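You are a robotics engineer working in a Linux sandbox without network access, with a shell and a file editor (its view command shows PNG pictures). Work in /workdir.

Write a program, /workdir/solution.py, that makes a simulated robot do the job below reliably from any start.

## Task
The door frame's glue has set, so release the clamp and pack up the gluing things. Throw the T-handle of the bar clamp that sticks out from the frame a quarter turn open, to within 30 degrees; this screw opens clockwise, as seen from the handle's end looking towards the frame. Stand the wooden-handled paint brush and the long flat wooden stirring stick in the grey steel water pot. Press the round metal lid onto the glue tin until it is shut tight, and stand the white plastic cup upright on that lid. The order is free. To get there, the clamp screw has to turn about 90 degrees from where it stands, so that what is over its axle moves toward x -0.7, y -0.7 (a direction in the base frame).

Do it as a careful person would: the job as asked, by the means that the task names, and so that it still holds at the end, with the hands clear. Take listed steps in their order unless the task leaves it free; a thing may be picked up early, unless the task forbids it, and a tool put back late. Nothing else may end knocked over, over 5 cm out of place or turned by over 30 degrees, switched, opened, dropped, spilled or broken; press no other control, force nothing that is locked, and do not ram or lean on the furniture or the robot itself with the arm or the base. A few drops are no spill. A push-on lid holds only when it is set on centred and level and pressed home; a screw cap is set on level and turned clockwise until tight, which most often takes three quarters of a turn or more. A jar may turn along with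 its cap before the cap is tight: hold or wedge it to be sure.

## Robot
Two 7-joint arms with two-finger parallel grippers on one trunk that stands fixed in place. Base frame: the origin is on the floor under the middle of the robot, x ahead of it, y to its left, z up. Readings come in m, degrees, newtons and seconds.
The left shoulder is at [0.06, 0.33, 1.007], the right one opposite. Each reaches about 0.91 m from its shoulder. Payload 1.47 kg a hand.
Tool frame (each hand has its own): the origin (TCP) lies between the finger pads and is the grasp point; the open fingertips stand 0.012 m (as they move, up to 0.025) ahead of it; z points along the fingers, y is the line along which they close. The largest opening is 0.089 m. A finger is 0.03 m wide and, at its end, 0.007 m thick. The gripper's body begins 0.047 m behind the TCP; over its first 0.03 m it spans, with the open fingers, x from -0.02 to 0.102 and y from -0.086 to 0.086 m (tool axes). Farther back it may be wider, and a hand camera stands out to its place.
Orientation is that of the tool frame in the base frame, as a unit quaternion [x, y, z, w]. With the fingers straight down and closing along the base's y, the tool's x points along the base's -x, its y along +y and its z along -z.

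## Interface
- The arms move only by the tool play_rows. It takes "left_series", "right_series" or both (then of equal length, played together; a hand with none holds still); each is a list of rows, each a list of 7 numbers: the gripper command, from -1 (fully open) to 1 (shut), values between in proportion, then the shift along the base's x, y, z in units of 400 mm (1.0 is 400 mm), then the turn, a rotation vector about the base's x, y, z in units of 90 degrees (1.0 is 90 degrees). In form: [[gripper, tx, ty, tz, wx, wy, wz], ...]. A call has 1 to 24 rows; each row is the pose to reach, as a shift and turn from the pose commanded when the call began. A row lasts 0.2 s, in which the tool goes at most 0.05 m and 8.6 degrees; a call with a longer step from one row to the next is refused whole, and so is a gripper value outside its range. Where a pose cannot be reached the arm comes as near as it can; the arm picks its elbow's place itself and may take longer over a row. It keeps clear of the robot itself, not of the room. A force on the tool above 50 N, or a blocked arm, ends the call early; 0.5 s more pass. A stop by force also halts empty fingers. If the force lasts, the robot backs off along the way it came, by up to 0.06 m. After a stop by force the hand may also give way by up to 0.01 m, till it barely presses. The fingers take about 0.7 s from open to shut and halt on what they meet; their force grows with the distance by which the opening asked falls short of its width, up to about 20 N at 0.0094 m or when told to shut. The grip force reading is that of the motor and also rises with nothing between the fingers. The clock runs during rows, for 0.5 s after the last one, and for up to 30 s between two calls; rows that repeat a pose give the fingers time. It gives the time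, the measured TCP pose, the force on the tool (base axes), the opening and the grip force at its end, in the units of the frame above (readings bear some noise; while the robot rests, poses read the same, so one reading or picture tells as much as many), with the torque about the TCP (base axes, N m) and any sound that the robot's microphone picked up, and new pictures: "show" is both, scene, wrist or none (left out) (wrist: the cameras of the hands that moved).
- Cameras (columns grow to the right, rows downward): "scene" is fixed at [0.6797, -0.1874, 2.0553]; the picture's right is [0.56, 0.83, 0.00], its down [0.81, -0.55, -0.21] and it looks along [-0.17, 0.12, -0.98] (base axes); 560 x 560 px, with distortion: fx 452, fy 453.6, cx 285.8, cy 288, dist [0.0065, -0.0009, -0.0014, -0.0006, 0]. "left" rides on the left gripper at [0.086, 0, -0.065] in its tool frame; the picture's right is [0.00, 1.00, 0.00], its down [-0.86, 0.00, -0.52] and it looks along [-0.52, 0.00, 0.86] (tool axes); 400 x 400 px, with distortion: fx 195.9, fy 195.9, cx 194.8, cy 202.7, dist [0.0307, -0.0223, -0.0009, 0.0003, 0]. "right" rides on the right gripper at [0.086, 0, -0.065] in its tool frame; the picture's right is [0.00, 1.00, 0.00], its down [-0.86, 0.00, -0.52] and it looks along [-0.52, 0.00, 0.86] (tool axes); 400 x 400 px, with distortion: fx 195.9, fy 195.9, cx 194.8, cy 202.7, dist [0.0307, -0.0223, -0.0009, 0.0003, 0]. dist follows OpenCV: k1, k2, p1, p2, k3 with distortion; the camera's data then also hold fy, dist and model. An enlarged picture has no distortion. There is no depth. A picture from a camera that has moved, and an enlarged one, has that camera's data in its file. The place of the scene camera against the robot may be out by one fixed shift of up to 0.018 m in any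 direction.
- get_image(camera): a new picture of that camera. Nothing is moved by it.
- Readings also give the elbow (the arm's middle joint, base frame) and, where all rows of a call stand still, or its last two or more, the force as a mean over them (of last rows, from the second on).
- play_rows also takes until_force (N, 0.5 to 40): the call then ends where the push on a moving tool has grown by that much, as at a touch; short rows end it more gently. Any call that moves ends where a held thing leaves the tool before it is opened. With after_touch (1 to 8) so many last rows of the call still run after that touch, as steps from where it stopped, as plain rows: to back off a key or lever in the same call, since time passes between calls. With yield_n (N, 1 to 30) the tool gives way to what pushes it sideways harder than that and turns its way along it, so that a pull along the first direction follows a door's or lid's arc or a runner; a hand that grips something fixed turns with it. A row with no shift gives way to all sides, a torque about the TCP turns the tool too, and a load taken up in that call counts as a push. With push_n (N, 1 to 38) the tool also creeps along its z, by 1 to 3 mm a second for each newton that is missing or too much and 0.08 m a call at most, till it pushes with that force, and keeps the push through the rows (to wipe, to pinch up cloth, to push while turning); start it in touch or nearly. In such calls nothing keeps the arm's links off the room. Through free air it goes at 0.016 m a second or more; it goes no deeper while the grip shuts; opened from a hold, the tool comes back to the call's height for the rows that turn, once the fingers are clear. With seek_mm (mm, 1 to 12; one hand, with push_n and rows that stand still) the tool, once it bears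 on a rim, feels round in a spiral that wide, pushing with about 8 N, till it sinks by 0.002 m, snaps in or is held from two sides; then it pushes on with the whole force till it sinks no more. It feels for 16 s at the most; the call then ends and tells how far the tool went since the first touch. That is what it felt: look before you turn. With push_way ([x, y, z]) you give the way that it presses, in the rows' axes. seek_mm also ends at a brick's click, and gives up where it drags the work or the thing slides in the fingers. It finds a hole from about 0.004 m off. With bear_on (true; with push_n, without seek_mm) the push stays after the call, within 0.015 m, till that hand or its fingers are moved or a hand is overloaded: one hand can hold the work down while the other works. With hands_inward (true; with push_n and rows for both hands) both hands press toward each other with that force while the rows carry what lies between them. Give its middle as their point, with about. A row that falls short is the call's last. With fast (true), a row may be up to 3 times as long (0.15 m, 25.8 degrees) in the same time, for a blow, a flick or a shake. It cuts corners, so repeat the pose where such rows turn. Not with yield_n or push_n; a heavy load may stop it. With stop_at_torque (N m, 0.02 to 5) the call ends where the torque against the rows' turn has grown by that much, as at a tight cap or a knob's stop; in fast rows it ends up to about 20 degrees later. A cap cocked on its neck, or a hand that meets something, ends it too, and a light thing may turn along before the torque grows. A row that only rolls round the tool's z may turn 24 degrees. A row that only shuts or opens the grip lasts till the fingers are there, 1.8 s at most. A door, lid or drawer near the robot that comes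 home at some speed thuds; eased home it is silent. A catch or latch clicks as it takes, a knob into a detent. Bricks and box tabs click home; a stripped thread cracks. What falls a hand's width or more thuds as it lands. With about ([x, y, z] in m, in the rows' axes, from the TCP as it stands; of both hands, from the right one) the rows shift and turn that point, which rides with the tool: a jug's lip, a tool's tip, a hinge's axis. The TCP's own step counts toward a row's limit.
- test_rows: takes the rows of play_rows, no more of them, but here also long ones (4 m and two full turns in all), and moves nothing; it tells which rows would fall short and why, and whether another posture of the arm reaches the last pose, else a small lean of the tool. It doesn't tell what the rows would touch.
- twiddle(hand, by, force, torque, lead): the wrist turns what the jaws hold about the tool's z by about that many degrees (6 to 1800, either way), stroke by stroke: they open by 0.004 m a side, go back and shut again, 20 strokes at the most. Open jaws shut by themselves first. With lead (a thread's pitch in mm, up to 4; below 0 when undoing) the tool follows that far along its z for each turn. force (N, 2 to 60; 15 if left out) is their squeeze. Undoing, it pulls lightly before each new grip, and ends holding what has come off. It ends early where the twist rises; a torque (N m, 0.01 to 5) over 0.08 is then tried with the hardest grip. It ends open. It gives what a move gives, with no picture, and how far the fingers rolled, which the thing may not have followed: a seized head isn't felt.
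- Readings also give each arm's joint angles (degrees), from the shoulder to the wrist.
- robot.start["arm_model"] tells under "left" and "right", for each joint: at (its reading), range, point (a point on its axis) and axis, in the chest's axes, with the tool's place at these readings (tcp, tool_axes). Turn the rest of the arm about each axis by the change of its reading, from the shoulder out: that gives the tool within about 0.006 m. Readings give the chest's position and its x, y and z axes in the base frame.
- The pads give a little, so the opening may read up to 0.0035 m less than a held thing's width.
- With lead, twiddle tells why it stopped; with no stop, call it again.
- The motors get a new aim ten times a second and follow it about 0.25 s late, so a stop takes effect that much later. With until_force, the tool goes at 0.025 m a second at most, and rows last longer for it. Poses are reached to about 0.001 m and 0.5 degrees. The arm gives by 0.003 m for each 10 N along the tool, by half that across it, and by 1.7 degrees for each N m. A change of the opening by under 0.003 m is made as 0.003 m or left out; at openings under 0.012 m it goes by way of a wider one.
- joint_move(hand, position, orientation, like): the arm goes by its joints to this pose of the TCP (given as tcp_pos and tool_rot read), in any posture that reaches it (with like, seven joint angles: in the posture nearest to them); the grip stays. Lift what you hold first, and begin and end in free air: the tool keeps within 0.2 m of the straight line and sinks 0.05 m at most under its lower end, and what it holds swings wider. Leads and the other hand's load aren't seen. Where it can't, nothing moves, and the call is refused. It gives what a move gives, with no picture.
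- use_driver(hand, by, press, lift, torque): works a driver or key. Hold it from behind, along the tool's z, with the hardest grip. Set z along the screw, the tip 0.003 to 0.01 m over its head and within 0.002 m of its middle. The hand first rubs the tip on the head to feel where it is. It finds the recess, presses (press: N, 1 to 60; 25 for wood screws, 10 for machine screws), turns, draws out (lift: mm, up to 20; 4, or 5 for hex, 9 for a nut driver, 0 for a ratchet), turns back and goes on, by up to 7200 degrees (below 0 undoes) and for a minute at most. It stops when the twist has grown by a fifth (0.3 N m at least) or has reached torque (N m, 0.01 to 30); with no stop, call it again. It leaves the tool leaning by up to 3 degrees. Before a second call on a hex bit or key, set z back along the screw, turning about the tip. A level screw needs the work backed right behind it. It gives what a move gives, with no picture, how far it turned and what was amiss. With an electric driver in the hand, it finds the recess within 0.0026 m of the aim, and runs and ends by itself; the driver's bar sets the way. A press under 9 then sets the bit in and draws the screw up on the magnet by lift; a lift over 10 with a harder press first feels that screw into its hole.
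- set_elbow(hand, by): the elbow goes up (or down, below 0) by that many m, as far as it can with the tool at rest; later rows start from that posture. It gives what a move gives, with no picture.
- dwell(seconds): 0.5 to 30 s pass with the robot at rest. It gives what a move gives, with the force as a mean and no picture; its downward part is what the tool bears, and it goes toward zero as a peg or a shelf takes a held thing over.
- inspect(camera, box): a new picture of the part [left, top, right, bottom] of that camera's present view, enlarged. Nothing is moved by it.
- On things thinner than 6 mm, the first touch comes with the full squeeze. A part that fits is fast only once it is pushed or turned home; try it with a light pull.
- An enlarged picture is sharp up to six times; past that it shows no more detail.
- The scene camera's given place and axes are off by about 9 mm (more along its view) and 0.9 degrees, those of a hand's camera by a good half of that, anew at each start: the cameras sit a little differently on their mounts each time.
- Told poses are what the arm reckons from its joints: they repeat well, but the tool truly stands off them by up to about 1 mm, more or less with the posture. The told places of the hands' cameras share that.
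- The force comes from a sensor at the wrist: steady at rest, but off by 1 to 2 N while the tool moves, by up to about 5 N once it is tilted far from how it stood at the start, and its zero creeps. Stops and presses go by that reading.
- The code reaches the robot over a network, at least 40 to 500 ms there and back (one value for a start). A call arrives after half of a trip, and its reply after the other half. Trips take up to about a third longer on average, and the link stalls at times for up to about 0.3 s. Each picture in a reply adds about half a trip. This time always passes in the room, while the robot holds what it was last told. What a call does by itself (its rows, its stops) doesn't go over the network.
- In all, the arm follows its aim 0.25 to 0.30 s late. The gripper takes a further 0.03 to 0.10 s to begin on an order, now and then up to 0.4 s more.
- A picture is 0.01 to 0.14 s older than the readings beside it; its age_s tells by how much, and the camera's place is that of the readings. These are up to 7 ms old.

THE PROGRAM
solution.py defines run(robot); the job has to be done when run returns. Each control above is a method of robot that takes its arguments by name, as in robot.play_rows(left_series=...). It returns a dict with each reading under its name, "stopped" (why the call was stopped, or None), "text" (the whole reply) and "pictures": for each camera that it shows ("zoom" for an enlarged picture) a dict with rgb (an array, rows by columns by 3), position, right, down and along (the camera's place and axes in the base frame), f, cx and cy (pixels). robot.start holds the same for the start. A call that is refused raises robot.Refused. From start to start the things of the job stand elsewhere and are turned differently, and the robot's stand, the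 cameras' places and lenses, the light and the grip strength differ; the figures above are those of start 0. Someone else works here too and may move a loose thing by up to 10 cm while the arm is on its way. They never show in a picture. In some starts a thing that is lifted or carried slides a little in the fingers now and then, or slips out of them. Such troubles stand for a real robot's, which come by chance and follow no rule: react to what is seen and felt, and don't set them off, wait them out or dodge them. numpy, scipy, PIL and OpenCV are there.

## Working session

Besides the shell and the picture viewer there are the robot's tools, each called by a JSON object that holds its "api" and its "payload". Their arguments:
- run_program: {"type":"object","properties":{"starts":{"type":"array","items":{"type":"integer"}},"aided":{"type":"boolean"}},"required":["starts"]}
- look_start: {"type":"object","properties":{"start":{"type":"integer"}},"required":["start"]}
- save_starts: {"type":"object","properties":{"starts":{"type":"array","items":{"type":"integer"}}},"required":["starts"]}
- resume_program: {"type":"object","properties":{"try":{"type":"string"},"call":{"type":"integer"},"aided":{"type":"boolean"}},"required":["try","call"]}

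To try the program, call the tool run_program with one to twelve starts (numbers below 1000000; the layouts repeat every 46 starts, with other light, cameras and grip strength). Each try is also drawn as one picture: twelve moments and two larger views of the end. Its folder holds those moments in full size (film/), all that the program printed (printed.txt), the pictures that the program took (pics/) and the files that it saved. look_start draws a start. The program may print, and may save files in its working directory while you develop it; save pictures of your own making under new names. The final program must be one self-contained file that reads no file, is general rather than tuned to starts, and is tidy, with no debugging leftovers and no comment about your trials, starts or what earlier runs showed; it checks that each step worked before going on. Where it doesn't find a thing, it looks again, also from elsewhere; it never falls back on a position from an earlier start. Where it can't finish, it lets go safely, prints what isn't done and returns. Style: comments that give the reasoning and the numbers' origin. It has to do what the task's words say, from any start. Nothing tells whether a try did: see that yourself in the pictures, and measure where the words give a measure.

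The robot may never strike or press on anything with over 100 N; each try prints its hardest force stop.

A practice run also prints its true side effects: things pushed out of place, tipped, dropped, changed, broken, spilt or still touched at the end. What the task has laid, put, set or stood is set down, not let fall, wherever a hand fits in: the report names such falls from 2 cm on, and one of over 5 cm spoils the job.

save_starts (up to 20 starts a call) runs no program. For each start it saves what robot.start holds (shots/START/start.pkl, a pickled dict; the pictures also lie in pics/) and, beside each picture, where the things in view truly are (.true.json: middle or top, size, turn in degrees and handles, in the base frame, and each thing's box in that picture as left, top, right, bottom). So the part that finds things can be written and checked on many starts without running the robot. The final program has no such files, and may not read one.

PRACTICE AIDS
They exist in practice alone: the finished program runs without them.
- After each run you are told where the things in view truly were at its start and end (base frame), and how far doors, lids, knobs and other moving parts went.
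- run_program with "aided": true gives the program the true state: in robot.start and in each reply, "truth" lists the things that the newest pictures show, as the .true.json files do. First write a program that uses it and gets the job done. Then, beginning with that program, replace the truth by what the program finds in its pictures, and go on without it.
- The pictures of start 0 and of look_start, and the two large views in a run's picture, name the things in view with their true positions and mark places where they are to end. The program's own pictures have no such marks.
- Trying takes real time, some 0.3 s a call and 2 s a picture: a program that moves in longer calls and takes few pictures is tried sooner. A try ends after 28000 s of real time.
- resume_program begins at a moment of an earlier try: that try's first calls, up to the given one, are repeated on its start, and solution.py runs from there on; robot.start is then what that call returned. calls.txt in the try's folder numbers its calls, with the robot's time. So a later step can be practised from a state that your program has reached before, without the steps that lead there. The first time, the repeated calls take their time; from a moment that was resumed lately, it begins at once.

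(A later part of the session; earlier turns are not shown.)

```bash
cd /workdir; cat src/c_arm.py src/d1_see.py
```

```text
# ------------------------------------------------------------------------------ moving an arm

class Arm:
    """One arm: its newest readings, and moves that raise Trouble unless they go as told."""

    def __init__(self, robot, side):
        self.robot, self.side, self.chain = robot, side, Chain(robot.start, side)
        self.read(robot.start)
        self.aim, self.opening = self.pose, FULL_OPEN      # what was last commanded
        self.load = NO_LOAD
        self.taken = None       # while it carries something: the way to put that back
        self.parked = False

    def read(self, reply):
        def reading(name):
            return np.array(reply[f"{self.side}_{name}"])
        self.pose = pose(reading("tcp_pos"), Rotation.from_quat(reading("tool_rot")).as_matrix())
        self.posture, self.force = reading("joint angles"), reading("ft_force")
        self.width, self.text = float(reading("gripper_width")), reply["text"]

    @property
    def place(self):
        return self.pose[:3, 3]

    def holds(self):
        """Whether something keeps the fingers from shutting as told; empty ones get there to 0.3 mm."""
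        return self.width > self.opening + 0.0012

    def rows(self, poses):
        """Poses as the robot's rows: shifts in units of 0.4 m and turns in units of 90 degrees."""
        poses = np.array(poses)
        shifts = (poses[:, :3, 3] - self.aim[:3, 3]) / 0.4
        turns = Rotation.from_matrix(poses[:, :3, :3] @ self.aim[:3, :3].T).as_rotvec(degrees=True) / 90
        grip = np.full(len(poses), 1.0 - 2.0 * self.opening / FULL_OPEN)
        return {f"{self.side}_series": np.column_stack([grip, shifts, turns]).tolist()}

    def play(self, poses, retries=3, **options):
        """Play the poses, 24 to a call.  Tells whether a touch that was asked for ended them."""
        self.parked = False
        for first in range(0, len(poses), 24):
            chunk = poses[first:first + 24]
            try:
                reply = self.robot.play_rows(**self.rows(chunk), **options)
            except self.robot.Refused as refusal:
                raise Trouble(f"{self.side} arm: {refusal}") from None
            self.read(reply)
            stopped = reply["stopped"] or ("a pose was out of reach" if "out of reach" in self.text else "")
            self.aim = self.pose if stopped else chunk[-1]      # the robot goes on from where it got
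            if "as much as was asked" in stopped:
                return True
            if "left the tool" in stopped and not self.taken and retries:
                # Fingertips that rest on a thing can pass for a grip; nothing has been lost.
                nearest = first + np.argmin([np.abs(each - self.pose).sum() for each in chunk])
                return self.play(self.path([poses[nearest]], 0.02) + poses[nearest + 1:], retries - 1, **options)
            if stopped:
                raise Trouble(f"{self.side} arm: {stopped}")
        return False

    def path(self, goals, step):
        """Rows' poses through the goals; they turn by 7.5 degrees at most, where 8.6 are allowed."""
        poses = [self.aim]
        for goal in goals:
            poses += between(poses[-1], goal, step, 7.5)
        return poses[1:]

    def can_go(self, goals):
        """The robot's own word on whether it reaches these poses, one after the other."""
        self.aim = self.pose
        try:
            return not goals or "fall short" not in self.robot.test_rows(**self.rows(goals))["text"]
        except self.robot.Refused:
            return False

    def move(self, *goals, step=0.04):
        """Straight moves through free air.  There the reading is the truer place to start from."""
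        self.aim = self.pose
        self.play(self.path(goals, step) + [goals[-1]])

    def push(self, *goals, step=0.005):
        """Slow moves in contact, where the arm gives and its aim lies beyond the reading."""
        self.play(self.path(goals, step) + [goals[-1]] * 2)

    def feel(self, goal, force, step=0.004):
        """Creep toward the goal; tells whether the tool met something on the way."""
        self.aim = self.pose
        return self.play(self.path([goal], step), until_force=force)

    def grip(self, opening):
        """Set the fingers; the second row gives them time to settle."""
        self.opening = opening
        self.play([self.aim] * 2)

    def jump(self, line, like):
        """Go to the line's end by a joint move; tells whether the robot agreed to it."""
        try:
            reply = self.robot.joint_move(
                hand=self.side, position=line[-1][:3, 3].tolist(), like=like.tolist(),
                orientation=Rotation.from_matrix(line[-1][:3, :3]).as_quat().tolist())
        except self.robot.Refused:
            return False
        self.read(reply)
        self.aim, self.parked = self.pose, False
        if reply["stopped"]:
            raise Trouble(f"{self.side} arm: {reply['stopped']}")
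        return True

    def lead(self, line):
        """Lead the tool along the line at 0.15 m a second or less; tells whether the robot agreed to it."""
        agreed = self.can_go(line)
        if agreed:
            self.move(*line, step=0.03)
        return agreed

    def swing(self, posture, goal):
        """Change to the posture in pieces, so that the tool keeps to the planned line.

        A joint move is quick, but would fling a thing that slips; so a load is led if it can be.
        The robot then picks the elbow's place itself, which a joint move on the spot puts right.
        """
        pieces = int(np.abs(posture - self.posture)[:7 if self.taken else 6].max() / 65.0) + 1
        for like in np.linspace(self.posture, posture, pieces + 1)[1:]:
            line = list(self.chain.forward(np.linspace(self.posture, like, 13)[1:])[0])
            if goal is not None and np.allclose(like, posture):
                line[-1] = goal
            if self.taken and self.lead(line):
                if np.abs(like - self.posture).max() > 15.0:
                    self.jump(line, like)
            elif not (self.jump(line, like) or self.lead(line)):
                raise NoRoute(f"the {self.side} arm cannot change to that posture")

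    def travel(self, posture, solids, goal=None):
        """Go to the posture (and exactly to the tool pose, if one is given) around the solids."""
        route = joint_route(self, posture, solids)
        if route is None:
            raise NoRoute(f"no clear route for the {self.side} arm")
        for via in route[:-1]:
            self.swing(via, None)
        self.swing(posture, goal)


# ------------------------------------------------------------------- finding shapes in pictures

# Pictures are read as three logarithmic tones: lightness, red over green, and green over blue.
# Steps in these do not change with a camera's brightness or colour cast.  Each kind of edge is
# the weights that make a clear step from outside to inside count 1; EITHER ignores the sign.
LIGHTER, DARKER, WOOD, ORANGE, EITHER = range(5)
KINDS = np.array([[5, 0, 0], [-5, 0, 0], [2, 5, 4], [0, 10, 1], [4, 10, 8]], np.float32)


def strength(kind, step):
    return np.sqrt(step ** 2 @ KINDS[kind] ** 2) if kind == EITHER else step @ KINDS[kind]


def edge(kind, corners, spacing, radius=0.0, half_height=0.0):
    """Pieces of an edge through the corners (x, y, z), which has the inside on its left.

    A rounded edge is given by its axis and radius, an upright side by its middle and half height.
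    Each row holds a piece's place, direction, kind, radius and half height.
    """
    corners = np.array(corners, float)
    run = np.concatenate([[0.0], np.cumsum(np.linalg.norm(np.diff(corners, axis=0), axis=1))])
    cuts = np.linspace(0.0, run[-1], max(round(run[-1] / spacing), 1) + 1)
    ends = np.column_stack([np.interp(cuts, run, column) for column in corners.T])
    return np.hstack([(ends[1:] + ends[:-1]) / 2, unit(np.diff(ends, axis=0)),
                      np.tile([kind, radius, half_height], (len(ends) - 1, 1))])


def ring(kind, radius, count=48):
    return edge(kind, [radius * flat(azimuth) for azimuth in range(0, 361, 2)], 2 * np.pi * radius / count)


def mirrored(*edges):
    """The edges together with their mirror images in the thing's long axis."""
    half = np.vstack(edges)
    return np.vstack([half, half * [1, -1, 1, -1, 1, -1, 1, 1, 1]])


@dataclass
class Shape:
    """A thing's outline in its own frame, as pieces of edges."""
    pieces: np.ndarray
    cell: float             # of the grid on which it is searched for
    symmetry: float         # it looks the same after a turn by this angle; 0 for a round thing
    sure: float             # a fit in which this share of the outline is seen is the thing
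    shade: tuple = ()       # two radii, and the limits of how much lighter it is at the first
    shown: float = 0.6      # with less than this share in view, the hidden rest counts against it

    @property
    def kinds(self):
        return self.pieces[:, 6].astype(int)

    @property
    def extent(self):
        return np.hypot(self.pieces[:, 0], self.pieces[:, 1]).max() + self.pieces[:, 7].max()

    def seen_from(self, eye):
        """The points of the outline as it appears from there, and their outward normals."""
        points, tangents, (radius, half_height) = self.pieces[:, :3], self.pieces[:, 3:6], self.pieces[:, 7:].T
        normals = unit(np.cross(tangents, eye - points))
        return points + radius[:, None] * normals + np.outer(half_height * np.sign(normals[:, 2]), UP), normals


# The outlines' sizes are read off rectified, enlarged pictures of the things.
SHAPES = {
    # The frame's origin is the stile's outer corner; the rail joins 0.12 to 0.26 along it.
    "frame": Shape(np.vstack([
        edge(ORANGE, [(*corner, -0.0215) for corner in corners], 0.02, 0.0, 0.0215)
        for corners in ([(0.5, 0), (0, 0)], [(0, 0), (0, -0.06)],
                        [(0.12, -0.16), (0.12, -0.45)], [(0.26, -0.45), (0.26, -0.15)],
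                        [(0.28, -STILE_WIDTH), (0.5, -STILE_WIDTH)])]), 0.008, 360, 0.4),
    # The handle's origin is its hub: cross bar, its end, hub, the hub's two faces, screw.
    "handle": Shape(mirrored(
        edge(EITHER, [(0, 0.016, 0), (0, 0.073, 0)], 0.005, BAR_RADIUS),
        edge(EITHER, [(0, 0.073, 0), (0, 0.016, 0)], 0.005, BAR_RADIUS),
        edge(EITHER, [(0.004, BAR_HALF, 0), (-0.004, BAR_HALF, 0)], 0.002, 0.0, 0.004),
        edge(EITHER, [(0.018, 0, 0), (0.009, 0, 0)], 0.004, 0.011),
        edge(EITHER, [(-0.009, 0, 0), (-0.018, 0, 0)], 0.004, 0.011),
        edge(EITHER, [(-0.018, 0.007, 0), (-0.018, 0, 0)], 0.003, 0.0, 0.009),
        edge(EITHER, [(0.068, 0, 0), (0.024, 0, 0)], 0.008, 0.0055)), 0.0025, 360, 0.6),
    # Round things differ in the size of their rims, and in how light they are inside.
    "lid": Shape(np.vstack([ring(EITHER, LID_RADIUS), ring(DARKER, 0.045)]), 0.002, 0, 0.55, (0.03, 0.05, -0.4, 0.5)),
    "tin": Shape(np.vstack([ring(DARKER, 0.048), ring(LIGHTER, 0.0595, 24)]), 0.002, 0, 0.55, (0.035, 0.05, -9, -0.3)),
    "cup": Shape(np.vstack([ring(DARKER, 0.0373), ring(LIGHTER, 0.039)]), 0.002, 0, 0.52, (0.036, 0.065, -0.05, 9)),
    "pot": Shape(ring(DARKER, 0.0347), 0.0015, 0, 0.7, (0.028, 0.055, -9, 0.1)),
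    # The brush: handle, the ferrule's two ends and its side, bristles.
    "brush": Shape(mirrored(
        edge(WOOD, [(x, y, -0.0085) for x, y in (
            (0.015, 0.0185), (0.003, 0.0168), (-0.012, 0.0113), (-0.022, 0.0066), (-0.032, 0.0045), (-0.042, 0.005),
            (-0.057, 0.0073), (-0.08, 0.0098), (-0.094, 0.009), (-0.105, 0.0055), (-0.109, 0.0))], 0.006, 0.006),
        edge(ORANGE, [(0.015, 0, -0.001), (0.015, 0.02, -0.001)], 0.006),
        edge(DARKER, [(0.052, 0.022, -0.001), (0.052, 0, -0.001)], 0.006),
        edge(EITHER, [(0.052, 0.0195, -0.0085), (0.016, 0.0195, -0.0085)], 0.009, 0.006),
        edge(DARKER, [(0.106, 0.0215, -0.0085), (0.056, 0.021, -0.0085)], 0.01, 0.005)), 0.003, 360, 0.55),
    # On its narrow side the brush slopes by 6 degrees, to rest on its handle's end: bristles, handle
    # from the shoulder back, and the ferrule's two ends on top, which tell it from the stick.
    "brush on edge": Shape(mirrored(
        edge(DARKER, [(x, 0, 0.108 * x - 0.026) for x in (0.104, 0.056)], 0.006, 0.008, 0.02),
        *(edge(WOOD, [(x, 0, 0.108 * x - 0.026) for x in ends], 0.009, 0.0065, half_height) for ends, half_height in (
            ((0.012, 0.0), 0.015), ((0.0, -0.018), 0.009), ((-0.018, -0.06), 0.005), ((-0.06, -0.096), 0.009))),
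        edge(ORANGE, [(0.015, 0, -0.0005), (0.015, 0.005, -0.0005)], 0.001),
        edge(DARKER, [(0.051, 0.005, 0.0035), (0.051, 0, 0.0035)], 0.001)), 0.003, 360, 0.6),
    # The stick tapers to a point.  Its sides may be lit or in shade, so their upper half is counted.
    "stick": Shape(mirrored(
        edge(WOOD, [(0.149, 0.001, -0.002), (0.144, 0.005, -0.002), (0.112, 0.0092, -0.002)], 0.005, 0.0, 0.002),
        edge(WOOD, [(0.112, 0.0092, -0.002), (-0.147, 0.0104, -0.002)], 0.009, 0.0, 0.002),
        edge(WOOD, [(-0.15, 0.006, -0.002), (-0.15, 0, -0.002)], 0.002, 0.0, 0.002)), 0.003, 180, 0.7),
    # On its edge it rises above its origin, which stays where its face would be.
    "stick on edge": Shape(mirrored(
        edge(WOOD, [(0.147, 0.004, 0.0025), (0.12, 0.004, 0.0025)], 0.009, 0.0, 0.006),
        edge(WOOD, [(0.12, 0.004, 0.0025), (-0.147, 0.004, 0.0025)], 0.009, 0.0, 0.0095)), 0.003, 180, 0.7)}


def on_edge(name, thing):
    return name == "brush" and abs(thing.place[2] - ON_EDGE) < 0.001


def outlines(name, thing):
    """The shapes that a thing may show.  Whether the stick is on its edge is left for the fingers to tell."""
    if name == "stick":
        return [SHAPES["stick"], SHAPES["stick on edge"]]
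    return [SHAPES["brush on edge" if on_edge(name, thing) else name]]


def best_fit(fits):
    return max(fits, key=lambda fit: fit[1])


def twist(amounts):
    """The pose that is a shift (m) and a turn (radians) away."""
    return pose(amounts[:3], Rotation.from_rotvec(amounts[3:]).as_matrix())


def onto(eye, point, height):
    """Where the line of sight through the point is at this height."""
    return eye + (point - eye) * (height - eye[..., 2:]) / (point - eye)[..., 2:]


def level_grid(centre, offsets):
    """Points on a level square around the centre: x grows with the columns, y with the rows."""
    return centre + np.stack(np.meshgrid(offsets, offsets, 0.0), -1)[:, :, 0]


class Picture:
    """A picture with its camera, set right by what is known of the mount's error."""

    def __init__(self, camera, data, mount, balls=NO_LOAD):
        self.camera, self.balls = camera, balls
        self.told = pose(data["position"], np.column_stack([data["right"], data["down"], data["along"]]))
        self.set_right(mount)
        self.focus = np.array([data["f"], data.get("fy", data["f"])])
        self.middle = np.array([data["cx"], data["cy"]])
        self.distortion, self.size = data.get("dist", np.zeros(5)), len(data["rgb"])
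        # The 10 keep the grain of dark parts from passing for colour.
        red, green, blue = np.log(data["rgb"].astype(np.float32) + 10).transpose(2, 0, 1)
        self.tones = np.dstack([(red + green + blue) / 3, red - green, green - blue])
        # What the robot's own parts (balls in the base frame) hide is unknown.
        pixels = np.stack(np.meshgrid(*[np.arange(self.size)] * 2), -1)
        rays = unit(np.dstack([(pixels - self.middle) / self.focus, np.ones(pixels.shape[:2])]))
        for centre, radius in zip((balls[:, :3] - self.eye) @ self.pose[:3, :3], balls[:, 3]):
            if np.linalg.norm(centre) > 1.5 * radius:
                self.tones[rays @ centre > np.sqrt(centre @ centre - radius ** 2)] = np.nan

    def set_right(self, mount):
        self.pose = self.told @ twist(mount)
        self.eye = self.pose[:3, 3]

    def project(self, points):
        local = (points - self.eye) @ self.pose[:3, :3]
        x, y = np.moveaxis(local[..., :2] / np.maximum(local[..., 2:], 1e-3), -1, 0).clip(-1.6, 1.6)
        (k1, k2, p1, p2, k3), square = self.distortion, x * x + y * y
        grow = 1 + square * (k1 + square * (k2 + square * k3))
        bent = np.stack([x * grow + 2 * p1 * x * y + p2 * (square + 2 * x * x),
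                         y * grow + 2 * p2 * x * y + p1 * (square + 2 * y * y)], -1)
        return bent * self.focus + self.middle

    def pixel_at(self, point):
        """The size of a pixel there."""
        return max((point - self.eye) @ self.pose[:3, 2], 0.05) / self.focus[0]

    def tones_at(self, points):
        """The tones at a two-dimensional array of points; NaN where they are out of view."""
        return cv2.remap(self.tones, self.project(points).astype(np.float32), None, cv2.INTER_LINEAR,
                         borderValue=(np.nan,) * 3)

    def plan(self, centre, cells, cell):
        """The level plane around the centre as a map, so many cells each way."""
        tones = self.tones_at(level_grid(centre, (np.arange(-2 * cells, 2 * cells + 2) - 0.5) * cell / 2))
        return cv2.resize(tones, None, fx=0.5, fy=0.5, interpolation=cv2.INTER_AREA)

    def search(self, shape, centre, reach, azimuths, count, allowed=None):
        """The likeliest places for the shape to lie, within reach of the centre and at its height.

        allowed(places) tells where it can be at all.  Of equal places the more central one wins.
        """
        cells, margin = int(reach / shape.cell), int(shape.extent / shape.cell) + 2
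        plan = self.plan(centre, cells + margin, shape.cell)
        slope_y, slope_x = (2 * slope for slope in np.gradient(plan, axis=(0, 1)))

        @lru_cache(None)
        def edges(kind, azimuth):
            """How much each cell looks like an edge that faces that way; one out of view is a third."""
            cos, sin, _ = flat(azimuth).astype(np.float32)
            clear = (strength(kind, -slope_x * cos - slope_y * sin)
                     - 0.7 * np.abs(strength(kind, slope_x * sin - slope_y * cos))).clip(0, 1)
            clear = np.nan_to_num(clear, nan=0.3).astype(np.float32)
            return (clear + cv2.dilate(clear, np.ones((3, 3)))) / 2

        size = 2 * cells + 1
        scores = np.zeros((len(azimuths), size, size), np.float32)
        for score, azimuth in zip(scores, azimuths):
            axes = turn(azimuth * UP)
            points, normals = (each @ axes.T for each in shape.seen_from((self.eye - centre) @ axes))
            indices = np.round(onto(self.eye - centre, points, 0.0) / shape.cell).astype(int) + margin
            for kind, (x, y, _), normal in zip(shape.kinds, indices, normals):
                x, y = np.clip([x, y], 0, 2 * margin)
                score += edges(kind, 15 * round(bearing(normal) / 15))[y:y + size, x:x + size]
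        places, found = level_grid(centre, np.arange(-cells, cells + 1) * shape.cell), []
        best = scores.max(0) * (1 - 0.1 * np.linalg.norm(places - centre, axis=-1))
        if allowed:
            best *= allowed(places)
        while len(found) < count and best.max() > 0:
            y, x = np.unravel_index(best.argmax(), best.shape)
            found.append(Thing(places[y, x], azimuths[scores[:, y, x].argmax()]))
            cv2.circle(best, (int(x), int(y)), int(0.3 * margin) + 1, 0, -1)
        return found

    def fit(self, shape, guess, freedom, reach):
        """Move the shape from the guess onto the picture's edges, which are sought within reach.

        Each row of freedom is a likely error of the guess, as a twist in the shape's frame.
        Returns the pose, and the share of the outline that is seen there.
        """
        amounts, pixel = np.zeros(len(freedom)), max(self.pixel_at(guess[:3, 3]), 0.0005)
        fine = max(pixel, 0.0008)       # the outlines are no truer than this
        for reach in (max(reach, 3 * fine), 3 * fine):
            placed = guess @ twist(amounts @ freedom)
            points, normals = shape.seen_from(apply(np.linalg.inv(placed), self.eye[None])[0])
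            offsets = np.arange(-int(4 * reach / pixel) - 4, int(4 * reach / pixel) + 5) * pixel / 4
            lines = points[:, None] + offsets[:, None] * normals[:, None]
            tones = np.mean([self.tones_at(apply(placed, lines + aside * fine * shape.pieces[:, None, 3:6]))
                             for aside in (-2, -1, 0, 1, 2)], 0)
            steps = np.array([strength(kind, line[:-8] - line[8:]) for kind, line in zip(shape.kinds, tones)])
            known = np.isfinite(steps)
            steps, offsets = np.nan_to_num(steps), offsets[4:-4]
            # The logarithm would shift an edge toward its dark side, so it is undone to place it.
            plain = steps * np.nan_to_num(np.exp((tones[:, :-8, 0] + tones[:, 8:, 0]) / 2))
            peaks = steps.clip(0, 1) * (plain >= cv2.dilate(plain, np.ones((1, 9))))
            peaks[:, [0, -1]] = 0
            # Each piece is drawn to the peaks in a window that narrows as the pieces come to agree.
            rates, before = np.hstack([normals, np.cross(points, normals)]) @ freedom.T, amounts
            for window in np.geomspace(reach / 2, 0.7 * fine, 12):
                misses = offsets - (rates @ (amounts - before))[:, None]
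                pulls = peaks ** 2 * np.exp(-0.5 * (misses / window) ** 2)
                trust = 1 / (pulls.sum(1) + 0.2) / window ** 2
                amounts = amounts + np.linalg.solve(
                    rates.T * (trust * pulls.sum(1)) @ rates + np.eye(len(amounts)),
                    rates.T @ (trust * (pulls * misses).sum(1)) - amounts)
        seen = (peaks * np.exp(-0.5 * (misses / fine) ** 4)).max(1)
        in_view = (known | (np.abs(misses) > fine)).all(1)
        return guess @ twist(amounts @ freedom), seen[in_view].sum() / max(in_view.sum(), shape.shown * len(seen))

    def fit_lying(self, shape, thing):
        """Fit a thing that lies at a known height; the camera may be a little nearer or farther."""
        sight = (thing.place - self.eye) @ thing.pose[:3, :3]
        freedom = np.diag([0.01, 0.01, 0.0, 0.0, 0.0, 0.05 * bool(shape.symmetry)])
        freedom[2, :3] = 0.003 * unit(sight) + 0.015 * sight
        placed, score = self.fit(shape, thing.pose, freedom, 2.5 * shape.cell)
        if shape.shade:
            circle = np.array([flat(azimuth) for azimuth in range(0, 360, 10)])
            inner, outer = self.tones_at(apply(placed, np.multiply.outer(shape.shade[:2], circle)))[..., 0]
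            lighter = (inner - outer)[np.isfinite(inner - outer)]
            score *= len(lighter) > 0 and shape.shade[2] < np.median(lighter) < shape.shade[3]
        azimuth = thing.azimuth + wrap(bearing(placed[:3, 0]) - thing.azimuth)
        return Thing(onto(self.eye, placed[:3, 3], thing.place[2]), azimuth), score

    def fit_stick(self, shape, thing):
        """The stick's long sides fit anywhere along it, so its ends are sought in the tones on its line.

        Something light beside it can mislead this, so the guess competes.  Either end may be the pointed one.
        """
        thing, runs = self.fit_lying(shape, thing)[0], np.arange(-0.3, 0.3, 0.002)
        line = thing.place + np.outer(runs, thing.along)
        left, middle, right = self.tones_at(np.array([line + aside * thing.across for aside in (0.02, 0.0, -0.02)]))
        # It has to stand out from both sides; from one alone, the bench does so beside a gap between boards.
        wood = np.minimum(strength(WOOD, middle - left), strength(WOOD, middle - right))
        wood = np.nan_to_num(wood.clip(0, 1) - 0.5)
        covered = np.convolve(wood, np.ones(round(shape.extent / 0.001)), "same")
        place = line[np.argmax(covered - 20 * np.abs(runs))]        # with both ends hidden it stays put
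        return best_fit(self.fit_lying(shape, Thing(middle, thing.azimuth + flip))
                        for middle, flip in product((place, thing.place), (0, 180)))
```

```bash
cd /workdir; cat src/d2_eyes.py
```

```text
# ---------------------------------------------------------------------- looking for the things

THICKNESS = {"tin": TIN_TOP - BENCH, "lid": LID_THICK, "cup": CUP_HEIGHT, "pot": POT_TOP - BENCH,
             "brush": 0.017, "stick": 0.008}
# How far a camera may sit off its told mount, by the robot's specification: shifts (m) and turns
# (radians) in its own axes.
MOUNT_SPREADS = {"scene": np.array([0.015, 0.015, 0.02, 0.012, 0.012, 0.012]),
                 "left": np.array([0.004, 0.004, 0.005, 0.007, 0.007, 0.007]),
                 "right": np.array([0.004, 0.004, 0.005, 0.007, 0.007, 0.007])}


def bench_solids(frame):
    """The bench and the door frame on it, from the stile's outer corner and the way that it runs."""
    def block(along, outward, top):
        centre = frame.place + np.mean(along) * frame.along + np.mean(outward) * frame.across
        return Solid(centre, top, 0.0, frame.azimuth, (np.ptp(along) / 2, np.ptp(outward) / 2))
    return {"bench": block((-1.0, 2.0), (-1.5, BENCH_MARGIN), BENCH),
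            "stile": block((0.0, 2.0), (-STILE_WIDTH, 0.0), FRAME),
            "rail": block((0.12, 0.27), (-1.0, -STILE_WIDTH), FRAME),
            "clamp": block((0.18, 0.23), (0.0, 0.35), 0.86),
            "wall": block((-2.0, 2.0), (1.5, 2.0), 2.5), "shelf": block((-2.0, -1.2), (-2.0, 2.0), 2.5)}


class Eyes:
    """Where the things were last seen, and what has been learnt about the cameras.

    Looks are taken with an arm's hand camera, or with the scene camera where no arm is given.
    """

    def __init__(self, robot, arms):
        self.robot, self.arms, self.things = robot, arms, {}
        self.mounts = {camera: np.zeros(6) for camera in MOUNT_SPREADS}
        self.sightings = []

    def picture(self, arm=None):
        camera = arm.side if arm else "scene"
        if arm:
            balls = np.vstack([finger_balls(arm.width), HAND_BALLS[:6]])
            balls = np.column_stack([apply(arm.pose, balls[:, :3]), balls[:, 3]])
        else:
            balls = np.vstack([np.column_stack(each.chain.balls(each.posture, each.width)) for each in self.arms])
        return Picture(camera, self.robot.get_image(camera=camera)["pictures"][camera], self.mounts[camera], balls)

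    def enlarge(self, picture, place, extent):
        """A new picture of the part around the place, if that is much smaller than the whole."""
        corners = picture.project(place + 1.2 * extent * np.array([flat(azimuth) for azimuth in range(0, 360, 45)]))
        half = max(np.ptp(corners, axis=0).max() / 2, picture.size / 12)      # sharp up to six times
        if half > picture.size / 2.6:
            return picture
        middle = corners.mean(0).clip(half, picture.size - half)
        reply = self.robot.inspect(camera=picture.camera, box=[int(each) for each in (*middle - half, *middle + half)])
        return Picture(picture.camera, reply["pictures"]["zoom"], self.mounts[picture.camera], picture.balls)

    def confirm(self, name, picture, guesses):
        """Fit the guesses and note the best that is surely the thing; gives its score, or else 0.

        A coarse picture is enlarged for this.
        """
        best, best_score, fit = None, 0.0, Picture.fit_stick if name == "stick" else Picture.fit_lying
        fits = [best_fit(picture.fit_lying(shape, guess) for shape in outlines(name, guess)) for guess in guesses]
        for thing, score in sorted(fits, key=lambda each: -each[1])[:3]:
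            shape = outlines(name, thing)[0]
            if score > 0.5 * shape.sure and best_score < shape.sure + 0.12:
                coarse = score < shape.sure or picture.pixel_at(thing.place) > 0.0013
                close = self.enlarge(picture, thing.place, shape.extent) if coarse else picture
                thing, score = best_fit(fit(close, each, thing) for each in outlines(name, thing))
                if score >= max(best_score, shape.sure):
                    best, best_score = thing, score
        if best:
            self.things[name] = best
            sight = (best.place - picture.eye) @ picture.pose[:3, :3]
            self.sightings.append((name, picture.camera, picture.told, sight, best.place[2]))
        return best_score

    def region(self, name):
        """The middle and the reach of where a thing can be; all are near the frame's corner."""
        if name == "frame":
            return np.array([0.45, 0.0, FRAME]), 0.65
        frame = self.things["frame"]
        if name == "handle":
            return at_height(frame.place + 0.2 * frame.along + 0.42 * frame.across, AXLE), 0.1
        return at_height(frame.place - 0.17 * frame.along - 0.3 * frame.across, BENCH), 0.45

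    def support(self, places, name):
        """The height of what a thing with its middle at these places would rest on."""
        solids = [bench_solids(self.things["frame"])[part] for part in ("bench", "stile", "rail")]
        if name in ("lid", "cup") and "tin" in self.things:
            solids.append(Solid(self.things["tin"].place, TIN_TOP if name == "lid" else LID_SHUT, TIN_RADIUS))
        return np.max([solid.top * (solid.distance(places * [1, 1, 0]) == 0) for solid in solids], 0)

    def find(self, name, picture):
        """Search all of the picture where the thing can be, on whatever it may rest."""
        shape, (centre, reach) = SHAPES[name], self.region(name)
        if name == "frame":
            return self.confirm(name, picture, picture.search(shape, centre, reach, np.arange(0, 360, 2), 2))
        if name == "handle":
            azimuths = self.things["frame"].azimuth - 90 + np.array([-2, 0, 2])
            return self.confirm(name, picture, picture.search(shape, centre, reach, azimuths, 3))
        grid, guesses = level_grid(centre, np.arange(-reach, reach, 0.02)), []
        supports = self.support(grid, name)
        for height in np.unique(supports[supports > 0]):
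            low, high = grid[supports == height].min(0), grid[supports == height].max(0)
            guesses += picture.search(shape, at_height((low + high) / 2, height + THICKNESS[name]),
                                      (high - low).max() / 2 + 0.02, np.arange(0, shape.symmetry or 1, 3),
                                      4 if height == BENCH else 2, lambda places: self.support(places, name) == height)
        if name in ("brush", "stick"):      # on its edge it scores over 0.8, and other thin things up to 0.7
            shape, height = SHAPES[f"{name} on edge"], ON_EDGE if name == "brush" else BENCH + THICKNESS[name]
            raised = picture.search(shape, at_height(centre, height), reach, np.arange(0, shape.symmetry, 3), 4)
            guesses += [each for each in raised if picture.fit_lying(shape, each)[1] > 0.8]
        return self.confirm(name, picture, guesses)

    def follow(self, name, picture, reach=0.13):
        """Search near where the thing was, at the same height; someone may have moved it by 0.1."""
        last = self.things[name]
        azimuths = last.azimuth + (np.arange(-45, 46, 3) if SHAPES[name].symmetry else np.zeros(1))
        guesses = [each for shape in outlines(name, last)
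                   for each in picture.search(shape, last.place, reach, azimuths, 3)]
        if name == "stick":     # from close by both ends may be hidden; then it has not moved lengthwise
            guesses = [replace(each, place=each.place + ((last.place - each.place) @ each.along) * each.along)
                       for each in guesses]
        return self.confirm(name, picture, [last] + guesses)

    def unmoved(self, name, picture):
        """Whether a thing that may be mostly hidden by the robot shows where it was."""
        last = self.things[name]
        seen, score = best_fit(picture.fit_lying(replace(shape, shown=0.2), last) for shape in outlines(name, last))
        return score >= SHAPES[name].sure and apart(seen.place, last.place) < 0.008

    def look(self, arm, name):
        """The thing as the hand's camera sees it now, or else the scene camera."""
        last, picture = self.things[name], self.picture(arm)
        if not (self.follow(name, picture) or self.unmoved(name, picture) or self.follow(name, self.picture())):
            raise Trouble(f"the {name} is not where it was")
        seen = self.things[name]
        if name == "stick":     # which end is the pointed one is better seen from afar
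            seen.azimuth = last.azimuth + wrap(2 * (seen.azimuth - last.azimuth)) / 2
        return seen

    def moved(self, name):
        """Whether the scene camera sees that a thing has been moved.  If not, the closer look stands."""
        last, scene = self.things[name], self.picture()
        there = self.unmoved(name, self.enlarge(scene, last.place, SHAPES[name].extent))
        # Where the arm hides it, the tin's lower rim can pass for a lid, but scores under 0.6.
        if not there and self.follow(name, scene) > 0.66 and apart(self.things[name].place, last.place) > 0.015:
            return True
        self.things[name] = last
        return False

    def calibrate(self):
        """Work out how the cameras really sit, from things that were seen from several sides.

        The mounts are set so that all lines of sight to one thing meet at its known height.
        """
        sightings = [each for each in self.sightings if not SHAPES[each[0]].symmetry]
        names, spreads = sorted({each[0] for each in sightings}), np.concatenate(list(MOUNT_SPREADS.values()))

        def mounts(values):
            return dict(zip(MOUNT_SPREADS, (values[:len(spreads)] * spreads).reshape(-1, 6)))

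        def misses(values):
            result, twists = [values[:len(spreads)]], mounts(values)
            places = dict(zip(names, values[len(spreads):].reshape(-1, 2)))
            for name, camera, told, sight, height in sightings:
                eye, point = apply(told @ twist(twists[camera]), np.array([np.zeros(3), sight]))
                result.append((onto(eye, point, height) - self.things[name].place)[:2] / 0.0005 - places[name])
            return np.concatenate(result)
        values = np.zeros(len(spreads) + 2 * len(names))
        for loss in ("soft_l1", "cauchy"):      # the last ignores a thing that was moved meanwhile
            values = least_squares(misses, values, loss=loss, f_scale=2.0).x
        self.mounts = mounts(values)

    def bar_angle(self, arm):
        """How far the T-handle has turned from level, as both the hand's and the scene camera see it."""
        handle, shape, angles = self.things["handle"], SHAPES["handle"], np.arange(-40, 140, 6)
        freedom = np.diag([0.003, 0.003, 0.001, 0.03, 0.0, 0.0])
        guesses = [handle.pose @ pose(np.zeros(3), turn([angle, 0, 0])) for angle in angles]
        fits = [[picture.fit(shape, guess, freedom, 0.01) for guess in guesses]
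                for picture in (self.picture(arm), self.enlarge(self.picture(), handle.place, 0.11))]
        best = np.sum([[score for _, score in each] for each in fits], 0).argmax()
        placed, score = best_fit(each[best] for each in fits)
        if score < shape.sure:
            raise Trouble("the clamp's handle cannot be made out")
        self.things["handle"] = replace(handle, place=at_height(placed[:3, 3], AXLE))
        return float(angles[best])

    def in_hand(self, arm, name, held, end):
        """A held rod's pose in the hand, where it may have slid or pivoted about the finger pads.

        The camera sees its face, so its distance and its pitch show in how wide it looks.  With
        end -1 the rod is held the other way round.
        """
        picture, face = self.picture(arm), pose(THICKNESS[name] / 2 * UP, np.eye(3))
        shape = replace(SHAPES[name], pieces=SHAPES[name].pieces * [end, end, 1, end, end, 1, 1, 1, 1])
        shape.pieces[:, 6] = EITHER     # the room behind it is now lighter, now darker
        pads = (np.linalg.inv(held @ face) @ [0, 0, 0.012, 1])[:3] * [1, 0, 0]
        turns = np.array([[0, 0.05, 0], [0, 0, 0.02]])
        slides = np.diag([0.004, 0.001, 0.002, 0.0, 0.0, 0.0])[:3]
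        freedom = np.vstack([slides, np.hstack([np.cross(pads, turns), turns])])
        fits = [picture.fit(shape, arm.pose @ held @ face @ twist(pitch * freedom[3]), freedom, 0.004)
                for pitch in (0, -1.5, 1.5, -3, 3)]
        placed, score = best_fit(fits)
        seen = np.linalg.inv(arm.pose) @ placed @ np.linalg.inv(face)
        # The fit's own error puts the rod's foot up to 7 mm off, so less than that is no slip.
        foot = np.array([[shape.extent, 0.0, 0.0]])
        return seen if score > 0.5 and np.linalg.norm(apply(seen, foot) - apply(held, foot)) > 0.007 else held

    def stands(self, name, before, after):
        """Whether a rod stands in the pot, from scene pictures taken before and after it was put there.

        Each way to lean on the rim is tried: where the rod's upper part would show, the picture
        has to have changed, and to be the colour of wood when set against the bench.
        """
        pot, length = self.things["pot"], 2 * SHAPES[name].extent
        styles = np.array(list(product(range(0, 360, 4), range(3, 31, 3))))
        outward = np.array([flat(azimuth) for azimuth in styles[:, 0]])[:, None]
        lean = np.radians(styles[:, 1])[:, None, None]
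        runs = (length - THICKNESS["pot"] - np.linspace(0.02, 0.08, 9))[:, None]
        points = pot.place + 0.026 * outward + runs * (np.sin(lean) * outward + np.cos(lean) * UP)
        bench = np.nanmedian(after.plan(self.region("pot")[0], 20, 0.01), (0, 1))
        tones = after.tones_at(points)
        signs = np.minimum(strength(WOOD, tones - bench), strength(EITHER, tones - before.tones_at(points)))
        return np.nan_to_num(signs).clip(0, 1).mean(1).max() > 0.6

    def clutter(self, picture, known):
        """Solids for whatever else lies on the bench and is not hidden by the known solids.

        Wooden tools and rags are lighter than the bench and at least as warm, a tape measure is
        blue, and a pencil red.
        """
        cell, cells = 0.004, 140
        centre = self.region("pot")[0] + 0.02 * UP
        places, tones = level_grid(centre, np.arange(-cells, cells + 1) * cell), picture.plan(centre, cells, cell)
        free = (self.support(places, "pot") == BENCH) & np.isfinite(tones[..., 0])
        for height, solid in product(np.arange(BENCH, 1.11, 0.03), known):
            if height < solid.top + 0.02:
                free &= solid.distance(onto(picture.eye, places, height) * [1, 1, 0]) > 0.015
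        light, red, yellow = np.moveaxis(tones - np.median(tones[free], 0), -1, 0)
        # For each kind: where it shows, its least width and length in cells, its margin and its height.
        kinds = (((light > 0.35) & (red + yellow > 0.0), 5, 0, 0.007, 0.065),
                 (red + yellow < -0.6, 2, 0, 0.03, 0.065),
                 (red - yellow > 0.17, 1, 10, 0.007, 0.01))
        solids = []
        for odd, thinnest, shortest, radius, height in kinds:
            odd = cv2.morphologyEx((odd & free).astype(np.uint8), cv2.MORPH_OPEN, np.ones((thinnest, thinnest)))
            for outline in cv2.findContours(odd, cv2.RETR_EXTERNAL, cv2.CHAIN_APPROX_SIMPLE)[0]:
                (x, y), sides, azimuth = cv2.minAreaRect(outline)
                if max(sides) >= shortest:
                    middle, halves = places[round(y), round(x)], cell * np.array(sides) / 2
                    solids.append(Solid(middle, BENCH + height, radius, azimuth, halves))
        return solids
```

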